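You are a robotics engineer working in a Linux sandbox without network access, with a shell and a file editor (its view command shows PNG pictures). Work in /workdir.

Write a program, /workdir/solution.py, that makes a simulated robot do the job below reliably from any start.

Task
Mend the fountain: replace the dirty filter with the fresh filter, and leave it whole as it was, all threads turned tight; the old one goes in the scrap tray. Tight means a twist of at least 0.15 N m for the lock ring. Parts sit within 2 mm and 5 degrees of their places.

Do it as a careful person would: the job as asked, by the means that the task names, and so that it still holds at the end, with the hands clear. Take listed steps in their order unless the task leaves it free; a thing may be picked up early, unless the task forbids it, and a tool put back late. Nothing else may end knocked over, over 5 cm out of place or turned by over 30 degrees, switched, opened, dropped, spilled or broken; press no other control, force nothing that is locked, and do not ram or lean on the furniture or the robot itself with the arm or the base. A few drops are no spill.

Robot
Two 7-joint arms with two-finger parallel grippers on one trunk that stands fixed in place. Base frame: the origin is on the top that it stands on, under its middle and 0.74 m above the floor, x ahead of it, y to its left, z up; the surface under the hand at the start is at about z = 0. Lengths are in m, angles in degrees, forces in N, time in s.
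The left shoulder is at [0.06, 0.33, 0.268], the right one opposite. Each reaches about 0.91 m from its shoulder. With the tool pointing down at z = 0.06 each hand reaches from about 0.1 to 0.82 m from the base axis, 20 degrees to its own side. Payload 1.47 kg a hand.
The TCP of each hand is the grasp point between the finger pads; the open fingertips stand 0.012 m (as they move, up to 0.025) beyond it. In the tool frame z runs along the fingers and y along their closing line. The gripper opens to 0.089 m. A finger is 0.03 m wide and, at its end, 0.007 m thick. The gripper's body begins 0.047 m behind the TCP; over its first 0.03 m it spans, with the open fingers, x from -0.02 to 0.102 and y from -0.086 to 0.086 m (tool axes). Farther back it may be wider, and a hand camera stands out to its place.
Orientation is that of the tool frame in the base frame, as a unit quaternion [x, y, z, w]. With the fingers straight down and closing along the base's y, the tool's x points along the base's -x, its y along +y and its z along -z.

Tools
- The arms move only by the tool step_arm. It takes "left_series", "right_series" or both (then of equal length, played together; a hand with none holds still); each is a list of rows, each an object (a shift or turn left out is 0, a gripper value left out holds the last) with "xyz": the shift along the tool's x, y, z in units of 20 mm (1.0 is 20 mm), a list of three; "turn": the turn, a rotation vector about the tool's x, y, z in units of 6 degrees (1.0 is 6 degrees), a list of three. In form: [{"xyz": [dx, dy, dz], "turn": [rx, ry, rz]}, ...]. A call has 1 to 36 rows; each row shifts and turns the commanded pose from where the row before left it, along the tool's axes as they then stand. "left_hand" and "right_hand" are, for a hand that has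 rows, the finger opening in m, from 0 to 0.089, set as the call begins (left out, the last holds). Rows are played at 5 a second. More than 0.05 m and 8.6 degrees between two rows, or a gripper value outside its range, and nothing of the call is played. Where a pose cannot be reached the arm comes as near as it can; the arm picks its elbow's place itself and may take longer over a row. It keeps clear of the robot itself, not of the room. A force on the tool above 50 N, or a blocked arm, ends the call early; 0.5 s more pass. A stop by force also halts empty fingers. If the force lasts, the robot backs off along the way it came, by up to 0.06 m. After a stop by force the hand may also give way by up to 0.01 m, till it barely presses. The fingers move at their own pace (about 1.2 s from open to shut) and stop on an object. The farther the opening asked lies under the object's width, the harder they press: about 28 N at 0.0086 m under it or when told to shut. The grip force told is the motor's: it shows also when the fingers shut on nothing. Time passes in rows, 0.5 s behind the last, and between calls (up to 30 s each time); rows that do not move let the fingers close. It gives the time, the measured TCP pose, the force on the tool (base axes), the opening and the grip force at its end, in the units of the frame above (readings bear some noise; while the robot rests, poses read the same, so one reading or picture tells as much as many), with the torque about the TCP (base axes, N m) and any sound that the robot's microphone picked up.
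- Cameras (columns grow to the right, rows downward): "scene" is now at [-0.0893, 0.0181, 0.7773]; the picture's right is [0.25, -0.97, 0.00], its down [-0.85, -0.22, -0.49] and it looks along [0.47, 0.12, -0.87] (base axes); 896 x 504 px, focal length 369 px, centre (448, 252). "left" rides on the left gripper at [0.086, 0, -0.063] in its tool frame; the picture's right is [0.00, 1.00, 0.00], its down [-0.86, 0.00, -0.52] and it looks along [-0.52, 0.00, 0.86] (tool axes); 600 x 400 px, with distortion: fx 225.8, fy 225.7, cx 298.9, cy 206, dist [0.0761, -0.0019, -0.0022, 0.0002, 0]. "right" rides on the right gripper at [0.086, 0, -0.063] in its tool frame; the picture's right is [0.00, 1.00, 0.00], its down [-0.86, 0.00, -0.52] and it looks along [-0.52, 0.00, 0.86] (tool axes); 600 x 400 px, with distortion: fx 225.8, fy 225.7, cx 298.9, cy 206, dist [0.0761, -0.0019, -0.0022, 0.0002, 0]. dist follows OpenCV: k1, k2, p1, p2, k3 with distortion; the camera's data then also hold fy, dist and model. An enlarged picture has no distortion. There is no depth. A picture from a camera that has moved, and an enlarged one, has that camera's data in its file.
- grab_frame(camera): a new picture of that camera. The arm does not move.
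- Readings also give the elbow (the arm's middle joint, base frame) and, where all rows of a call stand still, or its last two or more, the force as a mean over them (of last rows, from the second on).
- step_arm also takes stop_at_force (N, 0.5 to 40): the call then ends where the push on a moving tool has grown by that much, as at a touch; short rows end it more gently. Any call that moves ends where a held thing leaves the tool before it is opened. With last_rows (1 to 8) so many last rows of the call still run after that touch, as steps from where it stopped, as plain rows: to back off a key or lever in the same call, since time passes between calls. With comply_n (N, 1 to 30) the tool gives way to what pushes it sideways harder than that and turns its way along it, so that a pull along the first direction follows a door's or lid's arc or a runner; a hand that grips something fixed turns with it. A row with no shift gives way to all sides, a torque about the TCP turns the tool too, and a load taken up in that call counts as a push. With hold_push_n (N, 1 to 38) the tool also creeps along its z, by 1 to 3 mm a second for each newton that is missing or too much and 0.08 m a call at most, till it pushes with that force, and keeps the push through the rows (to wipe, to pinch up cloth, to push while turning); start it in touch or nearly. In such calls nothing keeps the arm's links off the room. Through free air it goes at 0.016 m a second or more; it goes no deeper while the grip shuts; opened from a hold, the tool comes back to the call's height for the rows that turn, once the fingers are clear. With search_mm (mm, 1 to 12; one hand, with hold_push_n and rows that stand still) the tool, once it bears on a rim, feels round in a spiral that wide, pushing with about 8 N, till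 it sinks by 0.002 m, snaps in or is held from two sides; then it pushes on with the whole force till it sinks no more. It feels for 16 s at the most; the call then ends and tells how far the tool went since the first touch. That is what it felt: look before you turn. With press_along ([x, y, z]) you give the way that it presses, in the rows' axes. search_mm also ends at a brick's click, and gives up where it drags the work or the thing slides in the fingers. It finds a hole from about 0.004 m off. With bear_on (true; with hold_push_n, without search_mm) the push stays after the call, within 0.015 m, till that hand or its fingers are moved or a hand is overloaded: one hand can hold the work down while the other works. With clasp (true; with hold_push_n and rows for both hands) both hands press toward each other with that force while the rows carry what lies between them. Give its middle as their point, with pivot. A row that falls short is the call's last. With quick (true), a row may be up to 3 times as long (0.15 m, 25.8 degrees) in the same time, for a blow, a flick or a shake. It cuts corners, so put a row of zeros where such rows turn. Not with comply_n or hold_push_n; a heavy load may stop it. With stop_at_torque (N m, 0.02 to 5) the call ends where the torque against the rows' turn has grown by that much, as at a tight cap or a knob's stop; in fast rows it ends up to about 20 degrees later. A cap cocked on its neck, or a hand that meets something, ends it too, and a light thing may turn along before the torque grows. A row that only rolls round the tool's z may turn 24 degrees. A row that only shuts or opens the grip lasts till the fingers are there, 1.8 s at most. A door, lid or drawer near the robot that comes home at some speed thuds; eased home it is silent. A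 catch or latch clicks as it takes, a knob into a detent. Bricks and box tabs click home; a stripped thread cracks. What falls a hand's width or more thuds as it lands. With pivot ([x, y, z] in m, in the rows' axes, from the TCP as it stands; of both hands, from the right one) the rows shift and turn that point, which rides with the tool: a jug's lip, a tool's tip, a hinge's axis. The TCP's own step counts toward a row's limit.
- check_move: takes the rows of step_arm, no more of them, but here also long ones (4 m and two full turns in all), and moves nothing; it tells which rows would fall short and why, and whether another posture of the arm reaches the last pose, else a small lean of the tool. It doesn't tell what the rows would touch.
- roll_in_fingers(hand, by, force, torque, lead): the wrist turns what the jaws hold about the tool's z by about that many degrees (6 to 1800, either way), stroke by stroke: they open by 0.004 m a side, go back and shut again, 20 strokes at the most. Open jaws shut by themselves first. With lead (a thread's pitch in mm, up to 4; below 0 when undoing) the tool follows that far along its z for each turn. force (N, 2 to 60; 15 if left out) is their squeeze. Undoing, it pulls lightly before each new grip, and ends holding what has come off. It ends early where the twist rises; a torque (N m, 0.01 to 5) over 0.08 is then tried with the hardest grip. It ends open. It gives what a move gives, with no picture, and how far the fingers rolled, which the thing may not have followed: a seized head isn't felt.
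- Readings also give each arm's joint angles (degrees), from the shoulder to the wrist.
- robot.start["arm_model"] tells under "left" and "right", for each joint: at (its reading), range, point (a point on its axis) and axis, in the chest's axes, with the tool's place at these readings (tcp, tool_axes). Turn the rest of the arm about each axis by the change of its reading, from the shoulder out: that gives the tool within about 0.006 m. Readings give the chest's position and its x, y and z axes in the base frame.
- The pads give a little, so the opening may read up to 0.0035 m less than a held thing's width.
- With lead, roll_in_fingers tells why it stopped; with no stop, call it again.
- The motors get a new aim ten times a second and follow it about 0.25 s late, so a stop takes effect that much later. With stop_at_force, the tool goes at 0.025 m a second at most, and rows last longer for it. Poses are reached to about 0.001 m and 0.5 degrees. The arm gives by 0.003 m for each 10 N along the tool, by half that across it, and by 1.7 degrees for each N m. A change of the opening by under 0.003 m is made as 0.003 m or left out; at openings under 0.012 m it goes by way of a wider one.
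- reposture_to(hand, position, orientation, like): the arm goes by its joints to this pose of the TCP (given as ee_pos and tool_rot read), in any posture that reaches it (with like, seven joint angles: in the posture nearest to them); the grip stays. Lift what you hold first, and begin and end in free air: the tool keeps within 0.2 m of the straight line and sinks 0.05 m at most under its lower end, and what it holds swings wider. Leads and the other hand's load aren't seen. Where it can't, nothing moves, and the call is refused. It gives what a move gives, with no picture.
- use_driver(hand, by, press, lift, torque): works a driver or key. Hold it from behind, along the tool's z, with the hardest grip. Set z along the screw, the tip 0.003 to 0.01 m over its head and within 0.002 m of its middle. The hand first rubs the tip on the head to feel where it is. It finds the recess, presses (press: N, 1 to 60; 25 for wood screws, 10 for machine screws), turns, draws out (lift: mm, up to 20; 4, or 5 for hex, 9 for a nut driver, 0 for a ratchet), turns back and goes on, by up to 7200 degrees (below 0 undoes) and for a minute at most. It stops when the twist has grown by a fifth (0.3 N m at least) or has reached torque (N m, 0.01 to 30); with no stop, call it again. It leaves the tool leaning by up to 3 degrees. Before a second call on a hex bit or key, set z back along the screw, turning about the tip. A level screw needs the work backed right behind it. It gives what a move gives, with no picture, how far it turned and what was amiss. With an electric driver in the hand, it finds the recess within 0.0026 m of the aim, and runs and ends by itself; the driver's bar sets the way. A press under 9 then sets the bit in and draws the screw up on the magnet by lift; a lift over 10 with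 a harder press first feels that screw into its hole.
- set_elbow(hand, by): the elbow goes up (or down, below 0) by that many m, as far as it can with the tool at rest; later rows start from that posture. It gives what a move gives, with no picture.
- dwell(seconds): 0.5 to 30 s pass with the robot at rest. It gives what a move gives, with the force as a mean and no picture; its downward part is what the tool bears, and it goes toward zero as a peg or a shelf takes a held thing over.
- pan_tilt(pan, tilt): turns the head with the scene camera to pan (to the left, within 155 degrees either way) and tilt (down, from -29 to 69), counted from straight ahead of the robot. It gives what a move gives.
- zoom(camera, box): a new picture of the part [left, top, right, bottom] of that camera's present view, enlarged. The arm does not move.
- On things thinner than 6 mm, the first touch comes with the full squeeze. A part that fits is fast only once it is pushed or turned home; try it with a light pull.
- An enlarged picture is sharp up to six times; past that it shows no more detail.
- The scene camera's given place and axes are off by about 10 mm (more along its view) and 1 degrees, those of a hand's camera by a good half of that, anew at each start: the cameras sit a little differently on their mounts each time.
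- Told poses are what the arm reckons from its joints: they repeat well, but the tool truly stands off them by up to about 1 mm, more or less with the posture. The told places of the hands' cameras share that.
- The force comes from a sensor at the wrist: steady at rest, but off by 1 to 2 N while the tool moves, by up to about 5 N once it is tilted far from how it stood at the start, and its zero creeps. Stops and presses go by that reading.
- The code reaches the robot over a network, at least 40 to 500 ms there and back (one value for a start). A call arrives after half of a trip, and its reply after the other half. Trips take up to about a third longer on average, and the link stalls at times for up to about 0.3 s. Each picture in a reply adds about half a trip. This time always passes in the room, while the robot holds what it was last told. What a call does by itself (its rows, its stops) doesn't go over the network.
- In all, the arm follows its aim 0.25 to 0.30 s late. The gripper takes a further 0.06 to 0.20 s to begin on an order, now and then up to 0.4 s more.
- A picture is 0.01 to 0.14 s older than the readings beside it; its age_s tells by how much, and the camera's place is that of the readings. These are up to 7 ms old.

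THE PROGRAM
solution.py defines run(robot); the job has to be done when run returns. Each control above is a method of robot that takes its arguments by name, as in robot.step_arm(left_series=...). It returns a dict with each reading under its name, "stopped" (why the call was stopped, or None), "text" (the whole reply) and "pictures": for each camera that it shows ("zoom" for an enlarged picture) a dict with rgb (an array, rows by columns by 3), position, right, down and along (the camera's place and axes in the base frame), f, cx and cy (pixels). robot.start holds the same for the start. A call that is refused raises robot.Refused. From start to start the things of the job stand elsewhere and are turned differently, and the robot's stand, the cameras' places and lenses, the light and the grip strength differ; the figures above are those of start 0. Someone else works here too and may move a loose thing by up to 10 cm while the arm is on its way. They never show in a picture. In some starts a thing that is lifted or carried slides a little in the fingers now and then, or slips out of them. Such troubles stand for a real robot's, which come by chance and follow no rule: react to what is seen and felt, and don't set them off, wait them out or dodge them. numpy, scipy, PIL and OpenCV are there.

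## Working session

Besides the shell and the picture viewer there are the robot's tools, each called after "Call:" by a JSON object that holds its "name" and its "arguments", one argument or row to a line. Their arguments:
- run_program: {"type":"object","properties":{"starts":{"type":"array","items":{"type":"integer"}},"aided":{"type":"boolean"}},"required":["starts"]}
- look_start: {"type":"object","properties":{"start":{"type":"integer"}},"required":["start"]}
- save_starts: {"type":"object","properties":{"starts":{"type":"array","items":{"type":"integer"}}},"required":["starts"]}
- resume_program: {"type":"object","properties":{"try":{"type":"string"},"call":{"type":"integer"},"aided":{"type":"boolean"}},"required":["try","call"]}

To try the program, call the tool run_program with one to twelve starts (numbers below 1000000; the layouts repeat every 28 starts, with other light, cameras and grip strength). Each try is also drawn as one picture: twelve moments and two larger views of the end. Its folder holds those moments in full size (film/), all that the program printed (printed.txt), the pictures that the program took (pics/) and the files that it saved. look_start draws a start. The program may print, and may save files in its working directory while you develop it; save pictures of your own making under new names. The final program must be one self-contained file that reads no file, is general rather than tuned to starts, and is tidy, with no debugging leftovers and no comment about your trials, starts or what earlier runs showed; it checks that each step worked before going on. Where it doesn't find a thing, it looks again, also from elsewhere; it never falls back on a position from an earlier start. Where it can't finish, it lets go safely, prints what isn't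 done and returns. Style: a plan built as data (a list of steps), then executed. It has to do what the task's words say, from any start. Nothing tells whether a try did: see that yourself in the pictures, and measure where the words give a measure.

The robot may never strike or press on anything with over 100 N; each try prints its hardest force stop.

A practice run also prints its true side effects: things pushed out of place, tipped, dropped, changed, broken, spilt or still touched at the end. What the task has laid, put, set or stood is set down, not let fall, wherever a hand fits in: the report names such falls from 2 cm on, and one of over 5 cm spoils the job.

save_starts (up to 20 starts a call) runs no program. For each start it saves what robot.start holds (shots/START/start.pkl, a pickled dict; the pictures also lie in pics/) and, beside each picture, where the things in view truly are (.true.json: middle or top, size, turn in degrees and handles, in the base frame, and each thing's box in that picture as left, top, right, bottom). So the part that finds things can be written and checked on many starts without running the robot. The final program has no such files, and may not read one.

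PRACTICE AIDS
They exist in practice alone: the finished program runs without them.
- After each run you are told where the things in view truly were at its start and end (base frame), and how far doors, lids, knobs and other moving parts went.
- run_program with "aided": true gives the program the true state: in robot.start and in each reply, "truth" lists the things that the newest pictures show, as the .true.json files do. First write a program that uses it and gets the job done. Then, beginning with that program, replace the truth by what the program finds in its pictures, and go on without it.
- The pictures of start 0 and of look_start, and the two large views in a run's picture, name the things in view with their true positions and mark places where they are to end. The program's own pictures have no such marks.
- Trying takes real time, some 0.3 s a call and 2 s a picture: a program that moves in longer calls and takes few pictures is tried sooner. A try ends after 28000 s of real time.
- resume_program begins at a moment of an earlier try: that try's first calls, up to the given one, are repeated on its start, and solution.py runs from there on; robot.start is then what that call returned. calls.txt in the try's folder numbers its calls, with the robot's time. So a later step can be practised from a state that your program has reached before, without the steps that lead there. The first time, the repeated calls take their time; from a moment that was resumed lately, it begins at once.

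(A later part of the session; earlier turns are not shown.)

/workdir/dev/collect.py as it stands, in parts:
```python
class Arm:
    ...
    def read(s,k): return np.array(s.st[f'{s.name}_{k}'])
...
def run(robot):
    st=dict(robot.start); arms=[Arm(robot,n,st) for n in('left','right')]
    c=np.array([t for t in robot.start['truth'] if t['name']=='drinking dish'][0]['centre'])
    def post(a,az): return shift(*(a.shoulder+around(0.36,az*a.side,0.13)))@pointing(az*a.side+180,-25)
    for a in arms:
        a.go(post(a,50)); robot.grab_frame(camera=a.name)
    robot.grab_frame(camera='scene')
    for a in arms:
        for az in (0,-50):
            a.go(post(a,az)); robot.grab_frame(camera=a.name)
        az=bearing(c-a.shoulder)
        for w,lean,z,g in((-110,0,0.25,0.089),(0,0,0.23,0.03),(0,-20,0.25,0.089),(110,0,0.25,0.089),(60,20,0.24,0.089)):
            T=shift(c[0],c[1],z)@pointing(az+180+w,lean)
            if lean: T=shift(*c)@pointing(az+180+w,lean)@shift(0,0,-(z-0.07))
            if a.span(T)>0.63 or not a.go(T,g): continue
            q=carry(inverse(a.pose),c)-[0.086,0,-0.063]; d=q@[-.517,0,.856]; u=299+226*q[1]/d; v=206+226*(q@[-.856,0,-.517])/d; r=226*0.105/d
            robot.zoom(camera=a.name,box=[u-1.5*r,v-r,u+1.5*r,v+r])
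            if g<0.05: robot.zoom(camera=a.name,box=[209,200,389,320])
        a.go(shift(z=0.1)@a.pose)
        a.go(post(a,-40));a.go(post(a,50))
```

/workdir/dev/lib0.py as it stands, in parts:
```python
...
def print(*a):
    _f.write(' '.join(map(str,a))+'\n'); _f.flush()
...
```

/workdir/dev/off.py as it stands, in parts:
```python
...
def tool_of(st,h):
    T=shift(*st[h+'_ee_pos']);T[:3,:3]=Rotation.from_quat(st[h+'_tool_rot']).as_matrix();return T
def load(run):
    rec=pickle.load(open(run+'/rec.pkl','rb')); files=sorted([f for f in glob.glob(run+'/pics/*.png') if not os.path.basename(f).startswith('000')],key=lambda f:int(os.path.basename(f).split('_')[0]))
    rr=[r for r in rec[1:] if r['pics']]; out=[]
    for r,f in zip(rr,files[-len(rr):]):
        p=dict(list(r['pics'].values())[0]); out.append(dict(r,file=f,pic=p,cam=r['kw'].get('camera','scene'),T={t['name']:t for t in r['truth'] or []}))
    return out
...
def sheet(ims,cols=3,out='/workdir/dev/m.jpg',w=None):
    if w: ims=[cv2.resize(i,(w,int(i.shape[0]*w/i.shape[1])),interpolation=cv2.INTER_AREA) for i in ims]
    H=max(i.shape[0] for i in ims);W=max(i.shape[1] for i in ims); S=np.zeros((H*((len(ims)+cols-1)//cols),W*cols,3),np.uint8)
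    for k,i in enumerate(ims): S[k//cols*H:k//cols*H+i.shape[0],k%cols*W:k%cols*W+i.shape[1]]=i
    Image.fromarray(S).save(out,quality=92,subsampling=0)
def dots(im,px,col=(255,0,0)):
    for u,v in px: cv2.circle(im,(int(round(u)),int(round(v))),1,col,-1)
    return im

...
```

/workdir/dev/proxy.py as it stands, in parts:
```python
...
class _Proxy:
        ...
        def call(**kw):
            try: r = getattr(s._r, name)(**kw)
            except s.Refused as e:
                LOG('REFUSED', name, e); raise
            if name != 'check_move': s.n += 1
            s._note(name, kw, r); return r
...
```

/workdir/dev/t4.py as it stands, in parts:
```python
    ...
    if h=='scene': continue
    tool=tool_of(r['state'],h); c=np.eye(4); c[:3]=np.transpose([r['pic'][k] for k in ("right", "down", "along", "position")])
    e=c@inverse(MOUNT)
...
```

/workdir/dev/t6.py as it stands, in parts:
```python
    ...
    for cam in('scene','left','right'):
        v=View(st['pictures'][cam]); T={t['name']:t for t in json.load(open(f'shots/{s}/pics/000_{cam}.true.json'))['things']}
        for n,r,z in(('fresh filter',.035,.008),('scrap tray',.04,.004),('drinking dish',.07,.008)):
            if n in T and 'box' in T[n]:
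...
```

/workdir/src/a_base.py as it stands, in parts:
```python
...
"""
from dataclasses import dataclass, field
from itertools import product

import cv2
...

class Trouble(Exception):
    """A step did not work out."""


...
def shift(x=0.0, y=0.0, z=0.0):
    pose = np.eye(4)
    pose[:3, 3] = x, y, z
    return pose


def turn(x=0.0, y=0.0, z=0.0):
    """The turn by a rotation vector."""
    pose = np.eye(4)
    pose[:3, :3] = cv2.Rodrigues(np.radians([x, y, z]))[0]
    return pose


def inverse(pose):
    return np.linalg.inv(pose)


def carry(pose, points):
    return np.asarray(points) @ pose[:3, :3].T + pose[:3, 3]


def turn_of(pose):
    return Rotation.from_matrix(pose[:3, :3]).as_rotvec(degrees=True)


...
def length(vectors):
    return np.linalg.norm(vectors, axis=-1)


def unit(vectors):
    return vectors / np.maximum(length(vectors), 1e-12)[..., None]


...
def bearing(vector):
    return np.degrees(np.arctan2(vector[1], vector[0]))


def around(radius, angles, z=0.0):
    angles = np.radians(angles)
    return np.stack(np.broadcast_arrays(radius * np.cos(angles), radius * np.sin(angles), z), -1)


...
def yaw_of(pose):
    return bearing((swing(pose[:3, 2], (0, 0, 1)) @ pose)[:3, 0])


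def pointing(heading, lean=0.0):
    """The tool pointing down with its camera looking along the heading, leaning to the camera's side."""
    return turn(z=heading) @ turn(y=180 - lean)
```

View /workdir/dev/m.jpg

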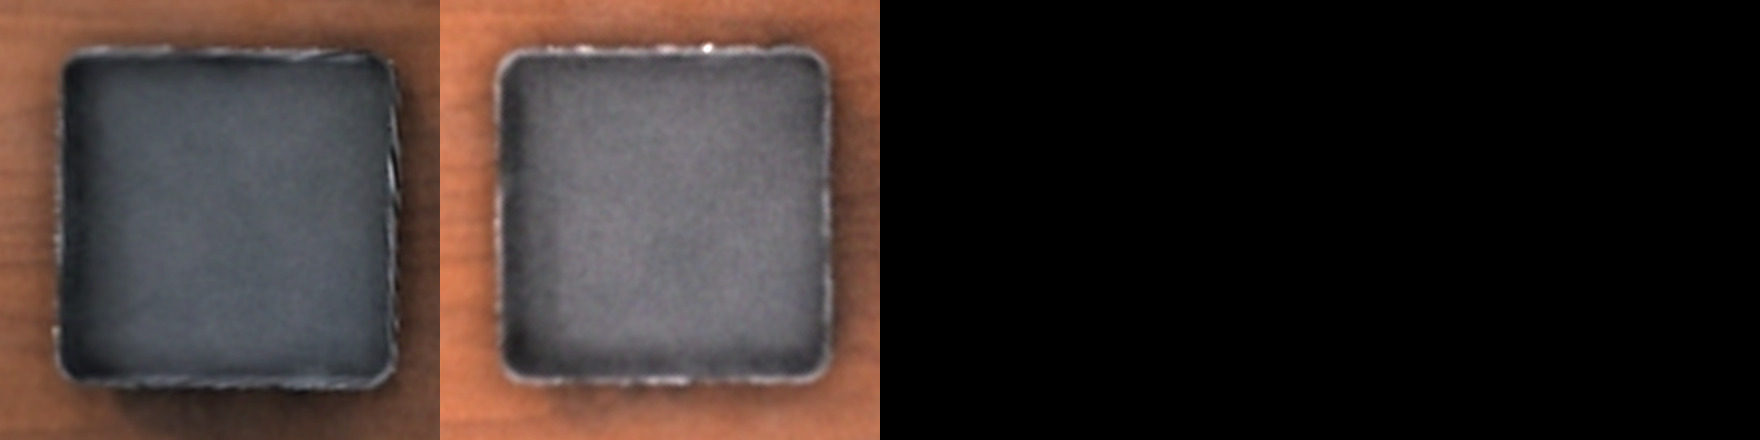

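```bash
cd /workdir && mkdir -p old && cp src/b_shapes.py old/b_shapes_v0.py && cat > src/b_shapes.py <<'EOF'


# ---------------------------------------------------------------- shapes
# A shape has edges (points with their directions), faces (points on its upper side),
# and tells which points it hides from an eye.

def line(start, end, step=0.0015):
    count = max(2, int(length(end - start) / step))
    return start + np.outer((np.arange(count) + 0.5) / count, end - start), np.tile(unit(end - start), (count, 1))


def circle(radius, z):
    angles = np.linspace(0, 360, int(500 * radius ** 0.55), endpoint=False)
    return around(radius, angles, z), around(1, angles + 90)


def through_slab(start, way, low, high):
    way = np.where(np.abs(way) < 1e-9, 1e-9, way)
    first, second = (low - start) / way, (high - start) / way
    return np.minimum(first, second), np.maximum(first, second)


def through_circle(start, way, radius):
    square = (way[:, :2] ** 2).sum(1) + 1e-12
    middle = -(start[:, :2] * way[:, :2]).sum(1) / square
    half = np.sqrt((middle ** 2 - ((start[:, :2] ** 2).sum(1) - radius ** 2) / square).clip(0))
    return middle - half, middle + half


class Drum:
    """An upright cylinder or tube in mm. Shown names its visible edges; "back" is the top's far half."""

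    def __init__(self, radius, foot, top, shown="foot top side bore", bore=0.0):
        self.radius, self.foot, self.top, self.bore = np.array([radius, foot, top, bore]) / 1000
        self.has_sides = "side" in shown
        circles = {"foot": (self.radius, self.foot), "top": (self.radius, self.top),
                   "back": (self.radius, self.top), "bore": (self.bore, self.top)}
        self.circles = {name: circle(*circles[name]) for name in shown.split() if name in circles}
        self.faces = circle((self.radius + self.bore) / 2 * (top > foot), self.top)[0][::3]

    def edges(self, eye):
        for name, (points, ways) in self.circles.items():
            kept = (np.cross(ways, eye - points)[:, 2] > 0) | (name != "back")
            yield points[kept], ways[kept]
        if self.has_sides and length(eye[:2]) > 1.2 * self.radius:
            spread = np.degrees(np.arccos(self.radius / length(eye[:2])))
            for angle in bearing(eye) + np.array([spread, -spread]):
                yield line(*around(self.radius, angle, np.array([self.foot, self.top])))

    def hides(self, points, eye, skin=0.0003):
        if self.top == self.foot:
            return np.zeros(len(points), bool)
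        way = eye - points
        walls = through_circle(points, way, self.radius - skin)
        ends = through_slab(points[:, 2], way[:, 2], self.foot + skin, self.top - skin)
        enter, leave = np.maximum(walls[0], ends[0]).clip(0), np.minimum(walls[1], ends[1])
        hole = through_circle(points, way, self.bore + skin if self.bore else 0.0)
        return (enter < leave) & ~((hole[0] <= enter) & (leave <= hole[1]))


class Block:
    """A box between two corners in mm, which shows the top edges along its x."""

    def __init__(self, first, second):
        self.first, self.second = np.array([first, second]) / 1000
        self.faces = np.zeros((0, 3))

    def edges(self, eye):
        (left, near, _), (right, far, top) = self.first, self.second
        return [line(np.array([left, y, top]), np.array([right, y, top]), step=0.004) for y in (near, far)]

    def hides(self, points, eye):
        enter, leave = through_slab(points, unit(eye - points), self.first, self.second)
        return enter.max(1).clip(0.001) < leave.min(1)


class Group:
    """Shapes that stand together in a frame."""

    def __init__(self, shapes, frame=np.eye(4)):
        self.shapes, self.frame, self.unframe = shapes, frame, inverse(frame)
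        self.faces = carry(frame, np.concatenate([shape.faces for shape in shapes]))

    def edges(self, eye):
        eye = carry(self.unframe, eye)
        for shape in self.shapes:
            for points, ways in shape.edges(eye):
                yield carry(self.frame, points), ways @ self.frame[:3, :3].T

    def hides(self, points, eye):
        points, eye = carry(self.unframe, points), carry(self.unframe, eye)
        return np.any([shape.hides(points, eye) for shape in self.shapes], 0)


def wreath(shape, count, out=0.0, squeeze=1.0):
    """Copies of a shape round the axis, so many mm out, narrowed by the squeeze."""
    frame = shift(x=out / 1000) @ np.diag([1, squeeze, 1, 1])
    return Group([Group([shape], turn(z=360 * index / count) @ frame) for index in range(count)])


def fingers(opening):
    """The fingers in the tool frame."""
    inner = 500 * opening
    tip = np.sqrt(55 ** 2 - (inner - 9) ** 2) - 30.5
    return wreath(Group([Block((-16, inner - 1, -60), (16, inner + thickness, tip - back))
                         for thickness, back in ((8, -1), (18, 14), (45, 40))]), 2)
EOF
cat > src/c_things.py <<'EOF'


# ---------------------------------------------------------------- the things of the job

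# Ranges of log(red / green), of log(green / blue) and of green.
YELLOW = ((-0.1, 0.5), (0.8, 9.0), (50, 999))
PINK = ((0.12, 0.8), (-0.6, -0.03), (40, 999))
GREEN = ((-2.0, -0.2), (0.2, 3.0), (25, 999))
OLIVE = ((-0.05, 0.24), (0.2, 0.9), (25, 220))
WHITE = ((-0.14, 0.12), (-0.14, 0.14), (105, 999))
GREY = ((-0.25, 0.1), (-0.3, 0.08), (20, 190))
DARK = ((-0.25, 0.1), (-0.3, 0.08), (15, 125))
PALE = ((-0.7, 0.1), (-0.4, 0.1), (60, 999))
WOOD = ((0.13, 0.58), (0.0, 0.55), (20, 190))
CLAY = ((0.62, 2.0), (0.1, 1.5), (15, 190))


@dataclass(frozen=True, eq=False)
class Thing:
    """A thing with its origin in the middle of its foot."""
    name: str
    shape: Group
    colour: tuple
    radius: float
    height: float
    patch: float            # radius of the disc that its colour fills
    period: int = 0         # the turn after which it looks the same; 0 if it is round
    seat: float = 0.0       # height of its foot in the fountain
    width: float = 0.0      # of the hub that it is held by
    hold: float = 0.0       # height at which the pads hold it
    lean: float = 0.0       # of the tool, so that the post passes behind the hand

    def grip(self, angle):
        """The tool's pose in the thing's frame."""
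        return shift(z=self.hold) @ pointing(angle, self.lean) @ shift(x=-0.0002 * self.lean, z=-0.018)


CAP = Thing("nozzle cap", Group([
    Drum(12, 0, 10, "foot back side"), Drum(10.3, 10, 13, "back"), Drum(1.75, 16.2, 16.2, "top"),
]), YELLOW, radius=0.012, height=0.016, patch=0.012, seat=0.152, width=0.024, hold=0.010)
PETALS = Thing("petal ring", Group([
    Drum(12.8, 0, 14, "top side bore", bore=6.4), wreath(Drum(15.6, 0, 1.7, "foot back"), 6, out=27, squeeze=0.66),
]), PINK, radius=0.043, height=0.014, patch=0.034, period=60, seat=0.137, width=0.026, hold=0.012)
STEM = Thing("flower stem", Group([
    Drum(10.7, 0, 30, bore=6.4), wreath(Drum(15, 10.2, 12, "foot back"), 2, out=26, squeeze=0.575),
]), GREEN, radius=0.042, height=0.030, patch=0.016, period=180, seat=0.107, width=0.021, hold=0.023)
RING = Thing("lock ring", Group([
    Drum(16.6, 0, 14, bore=9.2),
]), GREY, radius=0.017, height=0.014, patch=0.017, seat=0.093, width=0.0335, hold=0.010)
DISH = Thing("drinking dish", Group([
    Drum(88, 5.6, 12.1, "foot back", bore=85), Drum(86, 5.6, 8.1, "", bore=9.5), Drum(19.7, 8.1, 23, bore=9.5),
    wreath(Drum(2.7, 8.1, 8.1, "top"), 12, out=66),
]), WHITE, radius=0.088, height=0.023, patch=0.088, period=30, seat=0.070, width=0.040, hold=0.019, lean=30)
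FRESH_FILTER = Thing("fresh filter", Group([
    Drum(55, 0, 9, "foot top bore", bore=51.5), Drum(52, 0, 7, "", bore=9), Drum(17, 7, 22, bore=9),
    wreath(Block((19, -1.5, 7), (50, 1.5, 9)), 6),
]), WHITE, radius=0.055, height=0.022, patch=0.055, period=60, seat=0.052, width=0.034, hold=0.019, lean=30)
DIRTY_FILTER = replace(FRESH_FILTER, name="dirty filter", colour=OLIVE)
POST = Group([Drum(7.7, 52, 90, "side"), Drum(8.5, 90, 100, ""), Drum(6, 100, 158, "side back"),
              Drum(4.8, 158, 160, "top")])
BASIN = Thing("fountain", Group([
    Drum(86.2, 20, 74.5, "back bore", bore=80), Drum(82, 52, 59, "bore", bore=56.5), POST,
]), PALE, radius=0.088, height=0.075, patch=0.088, period=60)
TRAY = Thing("scrap tray", Group([
    Drum(80, 0, 4, "", bore=50), wreath(Block((-72, 82, 0), (72, 85, 22)), 4),
]), DARK, radius=0.11, height=0.022, patch=0.09, period=90)

STACK = [DIRTY_FILTER, DISH, RING, STEM, PETALS, CAP]
POST_TIP = 0.160
TRAY_FLOOR = 0.004
EOF
cat > src/d_vision.py <<'EOF'


# ---------------------------------------------------------------- seeing

# How far a fit may stray from its guess: shifts in mm and turns, in the base axes.
FREE = (10, 10, 10, 8, 8, 20)
LYING = (10, 10, 1, 0.5, 0.5, 20)


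def told_pose(picture):
    pose = np.eye(4)
    pose[:3] = np.transpose([picture[key] for key in ("right", "down", "along", "position")])
    return pose


def lens_of(picture):
    matrix = np.array([[picture["f"], 0, picture["cx"]], [0, picture["f"], picture["cy"]], [0, 0, 1]])
    return matrix, np.array(picture.get("dist", np.zeros(5)), float)


class View:
    """An undistorted picture with its camera's pose, its edges, and the shapes that block it."""

    def __init__(self, picture, pose, blockers):
        self.focal, self.centre = picture["f"], np.array([picture["cx"], picture["cy"]])
        self.pose, self.eye, self.blockers = pose, pose[:3, 3], blockers
        self.rgb = cv2.GaussianBlur(cv2.undistort(picture["rgb"], *lens_of(picture)).astype(np.float32), (0, 0), 1.0)
        slope = (cv2.Scharr(self.rgb, -1, 1, 0) + 1j * cv2.Scharr(self.rgb, -1, 0, 1)) / 32
        self.power, self.grain = (np.abs(slope) ** 2).sum(2), (slope ** 2).sum(2)
        self.noise = max(6 * np.median(self.power), 4.0)

    def behind(self, shape, pose):
        view = copy(self)
        view.blockers = self.blockers + [Group([shape], pose)]
        return view

    def project(self, points):
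        local = (points - self.eye) @ self.pose[:3, :3]
        return self.centre + self.focal * local[..., :2] / local[..., 2:].clip(1e-3)

    def shows(self, points):
        pixels = self.project(points)
        seen = ((pixels > 3) & (pixels < np.array(self.rgb.shape[1::-1]) - 4)).all(1)
        for blocker in self.blockers:
            seen &= ~blocker.hides(points, self.eye)
        return seen

    def mask(self, colour):
        red, green, blue = np.moveaxis(self.rgb + 4, 2, 0)
        measures = np.log(red / green), np.log(green / blue), green
        return np.all([(low < value) & (value < high) for value, (low, high) in zip(measures, colour)], 0)

    def edges(self, shape, pose):
        """The points and directions of a shape's visible edges."""
        points, ways = map(np.concatenate, zip(*Group([shape], pose).edges(self.eye)))
        seen = self.behind(shape, pose).shows(points)
        return points[seen], ways[seen]

    def across(self, points, ways):
        """The pixels of edge points, and the directions across their edges."""
        pixels = self.project(points)
        return pixels, unit(self.project(points + 1e-4 * ways) - pixels)[..., ::-1] * (1, -1)

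    def match(self, pixels, normals, width):
        """How far the picture's nearest edge lies from each pixel, and how clear it is."""
        steps = np.linspace(-2.5, 2.5, 21) * width
        grain = sample(self.grain, pixels[:, None] + steps[:, None] * normals[:, None])
        strength = (grain * (normals @ (1, -1j))[:, None] ** 2).real.clip(0)
        weight = (strength if width < 2 else np.sqrt(strength * self.noise)) * np.exp(-0.5 * (steps / width) ** 2)
        peak = weight.max(1)
        return weight ** 2 @ steps / ((weight ** 2).sum(1) + 1e-9), peak / (peak + self.noise)

    def refine(self, shape, pose, slack, widths=(0.002, 0.001, 0.0005, 0.0003)):
        """Pull a shape's edges onto the picture's. Gives the share of them that match, and the pose."""
        moved = np.zeros(6)
        stiffness = np.array([*np.array(slack[:3]) / 1000, *np.radians(slack[3:])]) ** -2.0
        for width in widths:
            points, ways = self.edges(shape, pose)
            if len(points) < 20:
                return 0.0, pose
            reach = max(1.2, width * self.focal / length(points.mean(0) - self.eye))
            for _ in range(5):
                pixels, normals = self.across(points, ways)
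                gap, trust = self.match(pixels, normals, reach)
                by_shift = ((self.project(points + 1e-5 * np.eye(3)[:, None]) - pixels) * normals).sum(2).T / 1e-5
                slope = np.hstack([by_shift, np.cross(points - pose[:3, 3], by_shift)])
                weighted = slope.T * trust / (reach ** 2 + 2 * gap ** 2) / 10
                step = np.linalg.solve(weighted @ slope + np.diag(stiffness), weighted @ gap - moved * stiffness)
                change = shift(*pose[:3, 3] + step[:3]) @ turn(*np.degrees(step[3:])) @ shift(*-pose[:3, 3])
                moved, pose, points, ways = moved + step, change @ pose, carry(change, points), ways @ change[:3, :3].T
        return float(np.mean(trust * (np.abs(gap) < reach))), pose

    def fit(self, shape, guesses, offsets, slack, step=0.002):
        """The best fit of a shape, from each of the guesses shifted by each of the offsets."""
        blur = max(0.8, 0.5 * step * self.focal / length(guesses[0][:3, 3] - self.eye))
        field = ndimage.gaussian_filter(self.grain / (self.power + self.noise), blur)
        rough = []
        for guess in guesses:
            points, ways = self.edges(shape, guess)
            if len(points) >= 20:
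                stride = len(points) // 150 + 1
                pixels, normals = self.across(points[::stride] + offsets[:, None], ways[::stride])
                scores = (sample(field, pixels) * (normals @ (1, -1j)) ** 2).real.mean(1)
                rough.append((scores.max(), shift(*offsets[scores.argmax()]) @ guess))
        fits = [self.refine(shape, pose, slack) for _, pose in sorted(rough, key=first_of)[-3:]]
        return max(fits, key=first_of, default=(0.0, guesses[0]))

    def has_colour(self, thing, pose):
        points = carry(pose, thing.shape.faces)
        pixels = self.project(points[self.behind(thing.shape, pose).shows(points)])
        return len(pixels) < 4 or sample(self.mask(thing.colour) * 1.0, pixels).mean() > 0.5

    def patches(self, thing, z):
        """Places at a height where the thing's colour fills a patch of its size, the likeliest first."""
        cells = ground(0.004, z)
        mask = sample(self.mask(thing.colour) * 1.0, self.project(cells))
        inner, outer = thing.patch / 0.004, 1.2 * thing.patch / 0.004 + 3
        out = length(np.moveaxis(np.indices((2 * int(outer) + 1,) * 2), 0, 2) - int(outer))
        disc, border = out <= inner, (out > 1.1 * inner + 1) & (out <= outer)
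        score = cv2.filter2D(mask, -1, disc / disc.sum() - border / border.sum())
        while score.max() > 0.35:
            spot = cells[np.unravel_index(score.argmax(), score.shape)]
            yield spot
            score[length(cells - spot) < thing.patch + 0.02] = 0


def sample(image, pixels):
    return ndimage.map_coordinates(image, [pixels[..., 1], pixels[..., 0]], order=1)


def ground(step, z=0.0):
    """A grid of points over all that the arms can reach."""
    x, y = np.mgrid[-0.3:0.85:step, -0.95:0.95:step]
    return np.stack([x, y, np.full_like(x, z)], -1)


def spread(reach, step=0.002, axes=np.eye(3)[:2]):
    """Offsets that fill a disc in the plane of two axes."""
    marks = step * np.arange(-round(reach / step), round(reach / step) + 1)
    return np.array([pair for pair in product(marks, marks) if np.hypot(*pair) <= reach + step / 2]) @ axes


def spins(thing, pose):
    """The pose at all the turns about its axis that look different."""
    return [pose @ turn(z=angle) for angle in range(0, thing.period or 1, 5 if thing.radius > 0.05 else 10)]


class Camera:
    def __init__(self, rig, name, arm=None):
        picture = rig.robot.start["pictures"][name]
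        self.rig, self.name, self.arm = rig, name, arm
        self.lens, self.size = lens_of(picture), np.array(picture["rgb"].shape[1::-1])
        self.mount = inverse(self.carrier) @ told_pose(picture)
        self.error = np.eye(4)

    @property
    def carrier(self):
        return self.arm.pose if self.arm else np.eye(4)

    def view(self, picture):
        blockers = [Group([fingers(self.arm.opening)], self.arm.pose)] if self.arm else []
        return View(picture, told_pose(picture) @ self.error, blockers)

    def wide(self):
        return self.view(self.rig.call("grab_frame", camera=self.name)["pictures"][self.name])

    def close_up(self, points):
        """An enlarged view that takes in the points."""
        local = carry(inverse(self.carrier @ self.mount @ self.error), points)
        rays = (local / local[:, 2:].clip(0.01)).clip((-1.5, -1.5, 1), (1.5, 1.5, 1))
        pixels = cv2.projectPoints(rays, np.zeros(3), np.zeros(3), *self.lens)[0][:, 0].clip(0, self.size)
        half = self.size / 2 * np.clip((np.ptp(pixels, axis=0) / self.size).max(), 1 / 6, 1)
        middle = ((pixels.min(0) + pixels.max(0)) / 2).clip(half, self.size - half)
        box = np.concatenate([middle - half, middle + half]).round().tolist()
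        return self.view(self.rig.call("zoom", camera=self.name, box=box)["pictures"]["zoom"])
EOF
python3 - <<'EOF'
s=open('/workdir/src/a_base.py').read()
s=s.replace("from dataclasses import dataclass, field\nfrom itertools import product\n","from copy import copy\nfrom dataclasses import dataclass, replace\nfrom itertools import islice, product\nfrom operator import itemgetter\n")
s=s.replace('''class Trouble(Exception):''','''first_of = itemgetter(0)


class Trouble(Exception):''').replace("Rotation\n\n\nfirst_of","Rotation\n\nfirst_of")
s+='''

def heading_of(tool):
    return yaw_of(tool @ turn(y=180))


def between(start, end, share):
    """The pose at a share of the straight way from one pose to another."""
    change = inverse(start) @ end
    return start @ shift(*share * change[:3, 3]) @ turn(*share * turn_of(change))
'''
open('/workdir/src/a_base.py','w').write(s)
EOF
cat > dev/env.py <<'EOF'
import glob as _g
LOG=print
for _f in sorted(_g.glob('/workdir/src/*.py')): exec(compile(open(_f).read(),_f,'exec'))
exec(open('/workdir/dev/off.py').read())
def view_of(r,err=np.eye(4)):
    h=r['cam']; p=picture(r)
    return View(p,told_pose(p)@err,[] if h=='scene' else [Group([fingers(r['state'][h+'_width'])],tool_of(r['state'],h))])
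def big(v,S,P,k=2,im=None,col=(255,0,0)):
    if im is None: im=cv2.resize(v.rgb.astype(np.uint8),None,fx=k,fy=k,interpolation=cv2.INTER_CUBIC)
    return dots(im,(v.project(v.edges(S,P)[0])+0.5)*k-0.5,col)
def truth0(s):
    T={}
    for c in('scene','left','right'): T.update({t['name']:t for t in json.load(open(f'/workdir/shots/{s%28}/pics/000_{c}.true.json'))['things']})
    return T
EOF
cat > dev/t7.py <<'EOF'
exec(open('dev/env.py').read())
ims=[]
for run in sorted(glob.glob('runs/01[12]_*')):
    s=int(run.split('start')[1]); T=truth0(s)
    H=np.full(ground(0.01).shape[:2],0.28); out=[]
    for r in load(run):
        if r['name']=='zoom': continue
        v=view_of(r)
        clay=ndimage.binary_opening(v.mask(CLAY),iterations=2)
        bare=ndimage.binary_erosion(ndimage.binary_closing(v.mask(WOOD),iterations=1),iterations=3)&~ndimage.maximum_filter(clay,31)
        for z in np.arange(0.26,-0.01,-0.02):
            H=np.where(sample(bare*1.0,v.project(ground(0.01,z)))>0.9,np.minimum(H,z),H)
        o=r['cam'][0]+':'
        for th,n,z in((PETALS,'petal ring',0.135),(FRESH_FILTER,'fresh filter',0.005),(TRAY,'scrap tray',0.01)):
            c=list(islice(v.patches(th,z),6)); e=[length(p[:2]-T[n]['centre'][:2]) for p in c] if n in T else []
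            o+=(f'{np.argmin(e)}/{len(c)}({min(e)*1000:.0f})' if e and min(e)<0.04 else f'-/{len(c)}')+','
        out.append(o)
    print(s,' '.join(out))
    im=cv2.resize(cv2.applyColorMap((H/0.28*255).astype(np.uint8),cv2.COLORMAP_VIRIDIS)[...,::-1].copy(),None,fx=3,fy=3,interpolation=cv2.INTER_NEAREST)
    for n,t in T.items():
        if 'centre' in t: cv2.circle(im,(int((t['centre'][1]+.955)*300),int((t['centre'][0]+.305)*300)),3,(255,0,0),-1)
    im=im[::-1,::-1].copy(); cv2.putText(im,str(s),(5,25),0,0.8,(255,0,0),2); ims.append(im)
sheet(ims,3)
EOF
time python3 dev/t7.py
```

```text
0 l:-/0,-/6,0/3(2), r:-/0,-/6,-/4, s:0/1(7),0/6(2),0/2(6), l:-/0,0/6(2),0/5(2), l:0/1(3),0/6(4),0/4(8), r:0/1(17),0/6(4),-/5, r:0/1(6),0/6(8),0/5(13),
13 l:-/0,-/6,-/3, r:0/1(5),-/6,-/4, s:0/1(8),-/6,-/3, l:-/0,-/6,-/2, l:0/1(8),-/6,-/3, r:0/1(6),3/6(10),-/1, r:0/1(10),-/6,-/5,
26 l:-/0,-/6,0/3(6), r:-/0,-/6,-/4, s:0/1(21),0/6(24),-/3, l:-/0,0/6(5),0/5(10), l:0/1(9),0/6(6),0/4(14), r:-/0,-/6,-/1, r:0/1(9),0/6(2),0/6(21),
1 l:-/0,-/6,0/4(8), r:-/0,0/6(5),-/0, s:0/1(7),0/6(17),-/2, l:-/0,0/6(14),0/3(11), l:0/1(6),0/6(9),0/3(12), r:-/0,2/6(5),-/0, r:-/0,0/6(1),0/1(7),
10 l:-/0,-/6,-/4, r:0/1(4),4/6(11),-/4, s:0/1(30),-/6,-/2, l:-/0,-/6,-/5, l:-/0,-/6,-/6, r:-/0,-/6,-/4, r:-/0,-/6,-/5,
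12 l:-/0,-/6,-/3, r:-/0,2/6(16),-/5, s:-/0,0/6(0),-/3, l:0/1(30),3/6(36),-/3, l:0/1(8),0/6(12),-/4, r:-/0,0/6(12),-/4, r:0/1(16),1/6(16),-/5,
20 l:0/1(16),-/6,0/5(3), r:-/0,-/6,-/4, s:0/1(10),0/6(10),1/3(37), l:0/1(2),0/6(4),0/4(3), l:0/1(2),0/6(4),4/5(12), r:-/0,-/6,-/4, r:0/1(2),0/6(7),2/4(19),
23 l:-/0,-/6,0/4(10), r:-/0,-/6,-/4, s:0/1(11),0/6(17),0/2(29), l:0/1(7),0/6(8),0/4(17), l:0/1(11),0/6(18),0/2(17), r:-/0,0/6(21),-/3, r:0/1(17),0/6(11),-/2,
27 l:-/0,-/6,1/5(2), r:-/0,3/6(10),-/6, s:0/1(14),4/6(20),0/3(18), l:-/0,-/6,0/5(7), l:0/1(8),0/6(18),0/5(4), r:0/1(11),0/6(4),0/6(6), r:0/1(7),-/6,0/6(8),
4 l:-/0,-/6,-/4, r:-/0,1/6(3),-/5, s:0/1(18),2/6(20),-/3, l:-/0,-/6,-/3, l:0/1(4),-/6,-/5, r:-/0,3/6(3),-/6, r:0/1(5),-/6,-/5,
7 l:-/0,-/6,0/4(4), r:-/0,-/6,-/4, s:0/1(10),0/6(4),0/2(29), l:-/0,0/6(6),0/3(5), l:0/1(3),0/6(0),0/2(29), r:-/0,-/6,-/5, r:0/1(14),0/6(13),-/4,
real	0m8.544s
user	0m8.432s
sys	0m0.311s
```

View /workdir/dev/m.jpg

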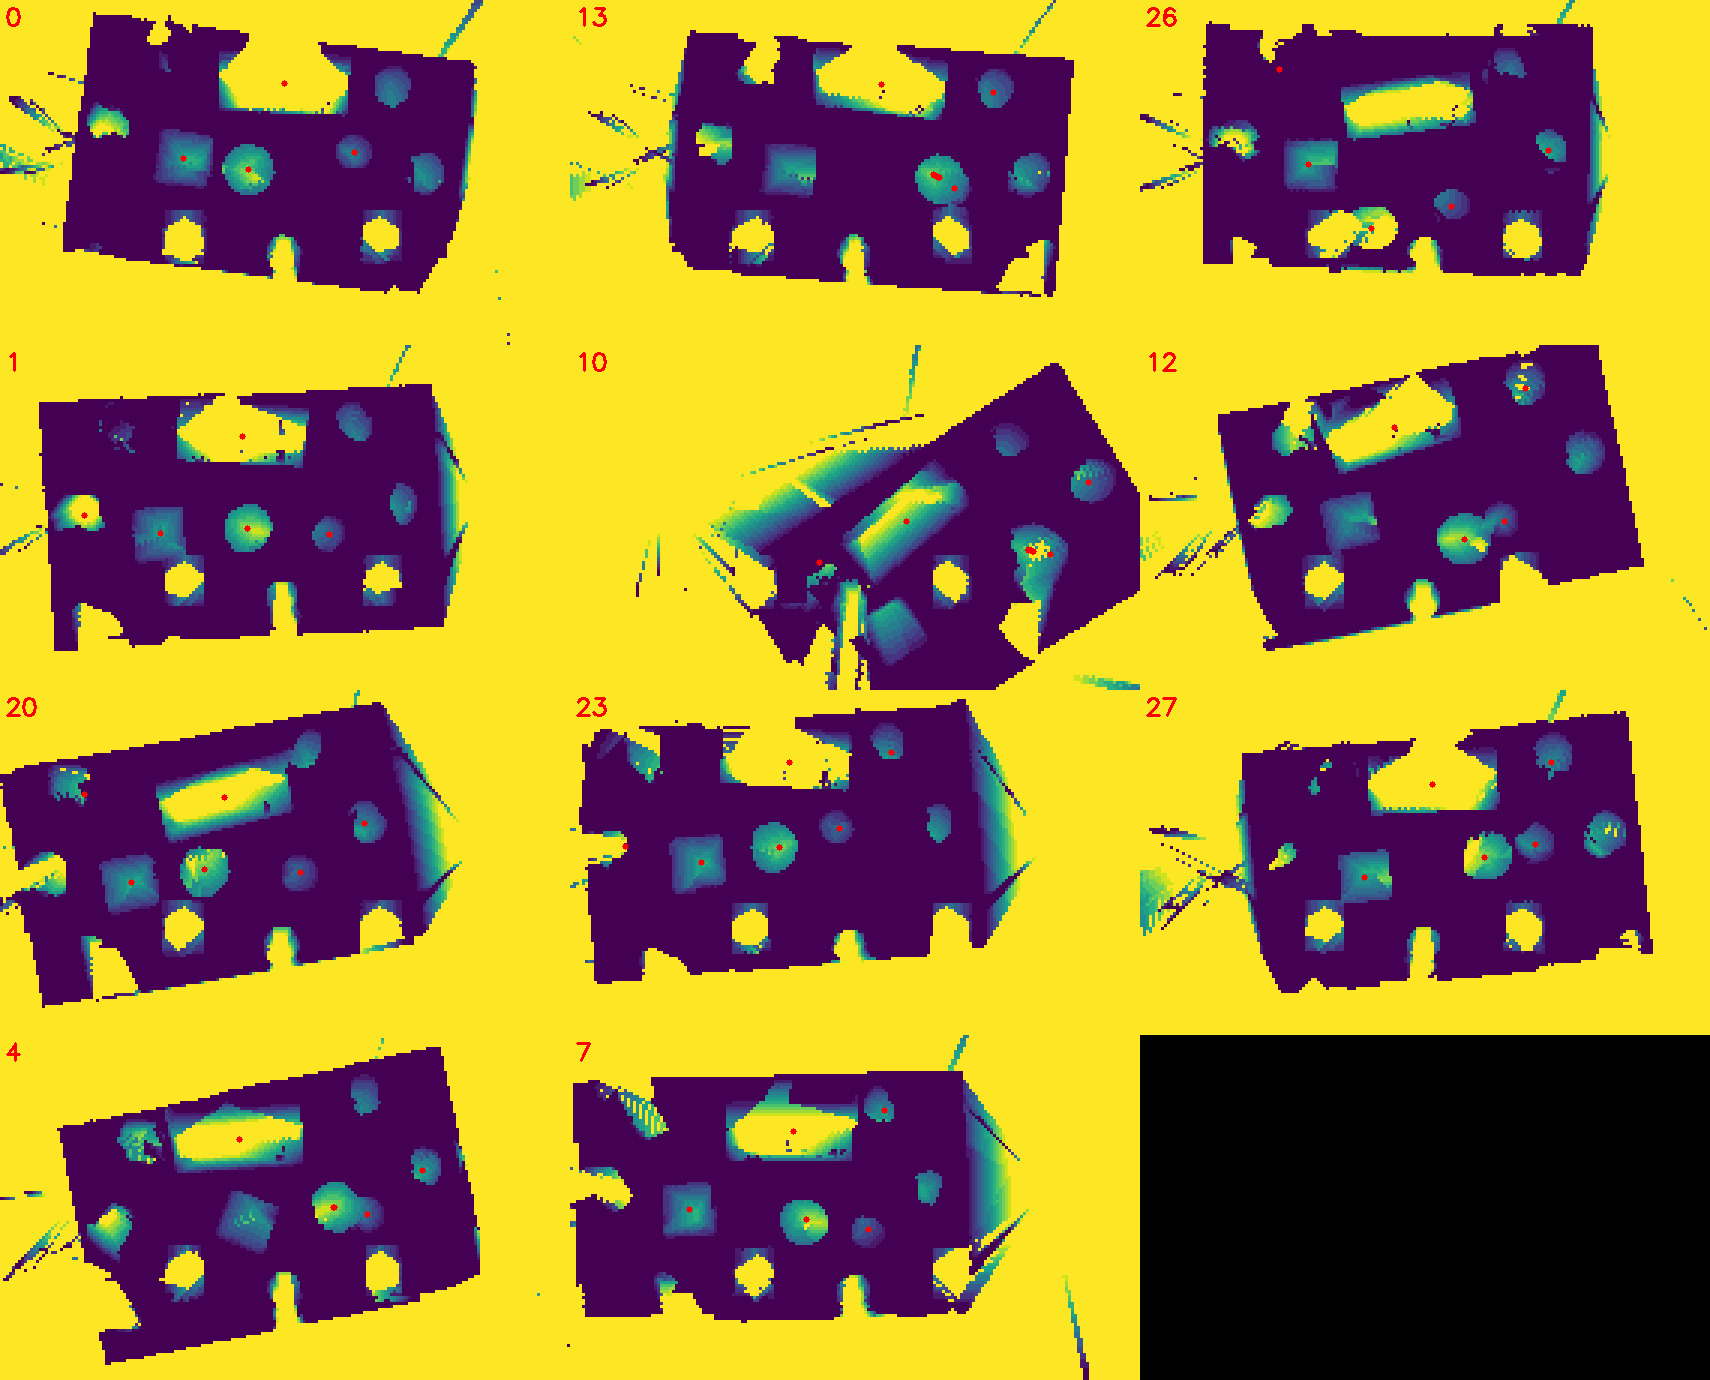

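```bash
cd /workdir && cat > dev/t8.py <<'EOF'
exec(open('dev/env.py').read())
import time
ims=[]
for run in sorted(glob.glob('runs/01[12]_*')):
    s=int(run.split('start')[1]); T=truth0(s); R=load(run)
    for r in R: T.update(r['T'])
    H=np.full(ground(0.01).shape[:2],0.28); res={'fresh filter':([],[]),'scrap tray':([],[])}; t0=time.time()
    for r in R:
        if r['name']=='zoom': continue
        v=view_of(r)
        clay=ndimage.binary_opening(v.mask(CLAY),iterations=2)
        plain=v.power<(0.055*v.rgb[...,1])**2
        bare=ndimage.binary_erosion(ndimage.binary_closing(v.mask(WOOD))&plain,iterations=2)&~ndimage.maximum_filter(clay,21)
        lab=ndimage.label(bare)[0]; bare&=np.bincount(lab.ravel())[lab]>1500
        for z in np.arange(0.26,-0.01,-0.02):
            H=np.where(sample(bare*1.0,v.project(ground(0.01,z)))>0.9,np.minimum(H,z),H)
        for th,n,z in((FRESH_FILTER,'fresh filter',0.005),(TRAY,'scrap tray',0.01)):
            for p in islice(v.patches(th,z),3):
                q,P=v.fit(th.shape,spins(th,shift(*p[:2],-0.005))[::2],spread(0.024,0.004),LYING,0.004)
                if not v.has_colour(th,P): q=0
                res[n][int(n not in T or length(P[:2,3]-T[n]['centre'][:2])>0.03)].append(round(q,2))
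    print(s,round(time.time()-t0),*[(sorted(a)[::-1],sorted(b)[::-1][:3]) for a,b in res.values()])
    im=cv2.resize(cv2.applyColorMap((H/0.28*255).astype(np.uint8),cv2.COLORMAP_VIRIDIS)[...,::-1].copy(),None,fx=2,fy=2,interpolation=cv2.INTER_NEAREST)
    im=im[::-1,::-1].copy(); cv2.putText(im,str(s),(5,25),0,0.8,(255,0,0),2); ims.append(im)
sheet(ims,4)
EOF
time python3 dev/t8.py
```

```text
0 4 ([0.86, 0.81, 0.75, 0.67, 0.62], [0.6, 0.59, 0.54]) ([0.89, 0.87, 0.81, 0.79, 0.68], [0.96, 0.89, 0.79])
13 4 ([], [0.58, 0.58, 0.54]) ([0.86, 0.85, 0.82, 0.81, 0.74], [0.96, 0.89, 0.89])
26 4 ([0.79, 0.79, 0.78, 0.65], [0.72, 0.61, 0.53]) ([0.91, 0.88, 0.73, 0.63], [0.98, 0.88, 0.87])
1 3 ([0.83, 0.79, 0.72, 0.69, 0.58, 0.55], [0.61, 0.52, 0.51]) ([0.78, 0.75, 0.74, 0.72], [1.0, 0.62, 0.39])
10 4 ([], [0.6, 0.58, 0.55]) ([], [0.96, 0.94, 0.92])
12 4 ([0.84, 0.82, 0.7, 0.64, 0.59], [0.64, 0.58, 0.55]) ([0.92, 0.89, 0.84, 0.8, 0.63], [0.94, 0.83, 0.63])
20 4 ([0.82, 0.76, 0.66, 0.64], [0.73, 0.56, 0.56]) ([0.88, 0.88, 0.67, 0], [0.93, 0.9, 0.9])
23 4 ([0.78, 0.71, 0.69, 0.64, 0.62], [0.69, 0.53, 0.53]) ([0.84, 0.75, 0.73, 0.63], [1.0, 1.0, 0.77])
27 4 ([0.73, 0.48], [0.63, 0.56, 0.5]) ([0.8, 0.78, 0.75, 0.75, 0.74, 0.72], [0.81, 0.74, 0.54])
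4 4 ([0.82, 0.65], [0.6, 0.59, 0.56]) ([0.87, 0.81, 0.81, 0.74, 0.67], [1.0, 0.98, 0.98])
7 4 ([0.87, 0.8, 0.62, 0.62], [0.6, 0.55, 0.55]) ([0.88, 0.85, 0.58], [1.0, 1.0, 1.0])
real	0m42.187s
user	0m42.267s
sys	0m0.240s
```

View /workdir/dev/m.jpg

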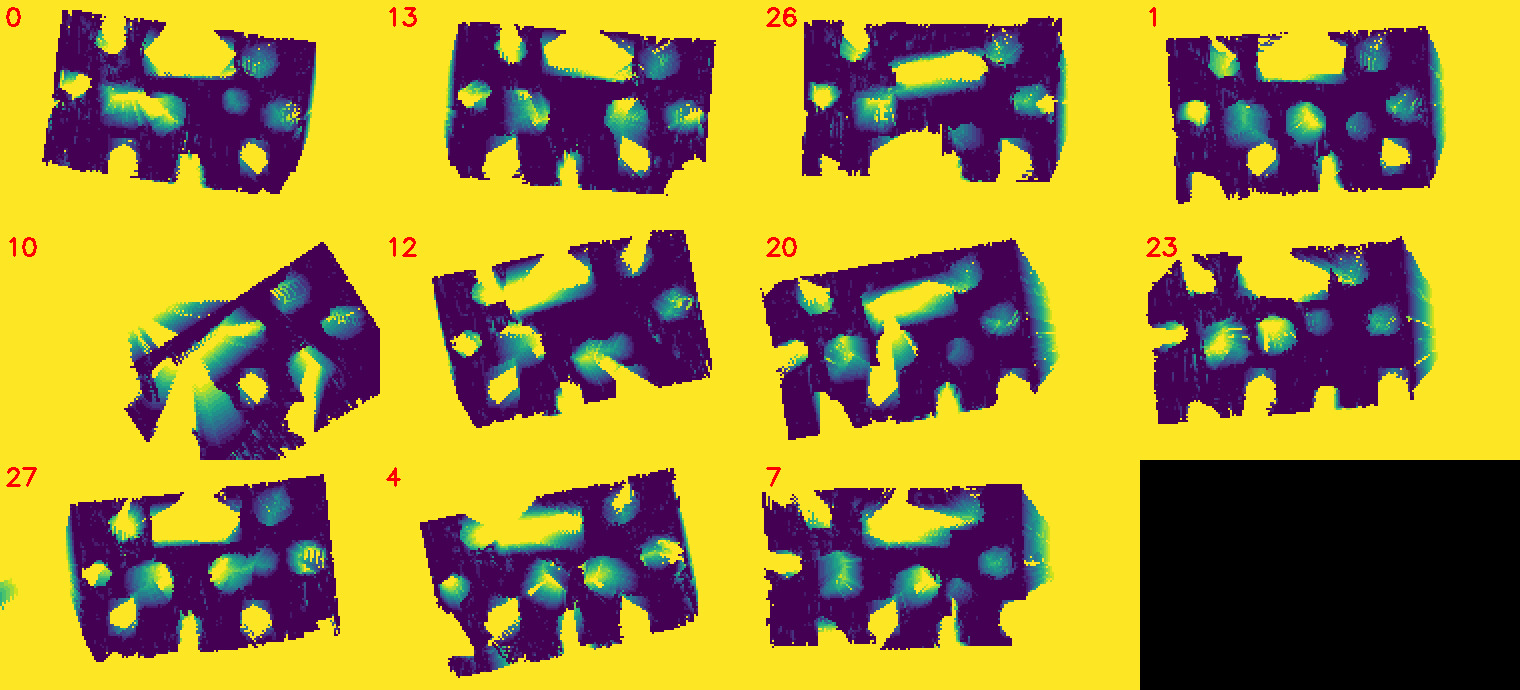

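```bash
cd /workdir && python3 - <<'EOF'
s=open('src/d_vision.py').read()
s=s.replace('''        return float(np.mean(trust * (np.abs(gap) < reach))), pose
''','''        grain = sample(self.grain, pixels) * (normals @ (1, -1j)) ** 2
        return float(np.mean(trust * (np.abs(gap) < reach) * (np.abs(np.angle(grain)) < 0.6))), pose
''')
s=s.replace('''        while score.max() > 0.35:
            spot = cells[np.unravel_index(score.argmax(), score.shape)]
            yield spot
''','''        while score.max() > 0.35:
            spot = cells[np.unravel_index(score.argmax(), score.shape)]
            if self.shows(spot + circle(thing.radius, 0)[0]).mean() > 0.85:
                yield spot
''')
open('src/d_vision.py','w').write(s)
s=open('dev/t8.py').read()
a=s.index("        plain=");b=s.index("        for z in np.arange")
s=s[:a]+'''        wood=ndimage.binary_erosion(ndimage.binary_closing(v.mask(WOOD)),iterations=2)&~ndimage.maximum_filter(clay,15)
        lab=ndimage.label(ndimage.binary_erosion(wood&(v.power<(0.065*v.rgb[...,1])**2)))[0]
        bare=wood&ndimage.binary_closing((lab>0)&(np.bincount(lab.ravel())[lab]>1000),iterations=5)
'''+s[b:]
open('dev/t8.py','w').write(s)
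EOF
time python3 dev/t8.py
```

```text
0 3 ([0.82, 0.74, 0.66, 0.61, 0.5], [0.4, 0.38, 0.36]) ([0.8, 0.71, 0.59], [0.29])
13 4 ([], [0.44, 0.39, 0.35]) ([0.77, 0.74, 0.73, 0.63], [0.58, 0.14])
26 3 ([0.72, 0.7, 0.59], [0.39, 0.35, 0.34]) ([0.85], [0.5, 0.25, 0])
1 3 ([0.71, 0.64, 0.51, 0.5], [0.4, 0.36, 0.33]) ([0.7, 0.66, 0.64], [0])
10 3 ([], [0.4, 0.39, 0.35]) ([], [0.85, 0.71, 0.54])
12 3 ([0.75, 0.58, 0.5, 0.49, 0.27], [0.43, 0.43, 0.38]) ([0.79, 0.7, 0.7, 0.51], [0.46, 0, 0])
20 3 ([0.78, 0.73, 0.58], [0.39, 0.39, 0.34]) ([0.82, 0], [0])
23 3 ([0.69, 0.62, 0.61, 0.6, 0.58], [0.38, 0.34, 0.33]) ([0.7, 0.5], [0.31, 0])
27 4 ([0.67, 0.36], [0.41, 0.41, 0.36]) ([0.7, 0.65, 0.62, 0.58], [0.42, 0.34, 0.3])
4 3 ([0.47], [0.44, 0.38, 0.38]) ([0.73, 0.67, 0.54], [0.25, 0.25, 0])
7 3 ([0.76, 0.58, 0.53], [0.44, 0.43, 0.4]) ([0.75, 0.48], [0.32, 0, 0])
real	0m37.113s
user	0m37.118s
sys	0m0.293s
```

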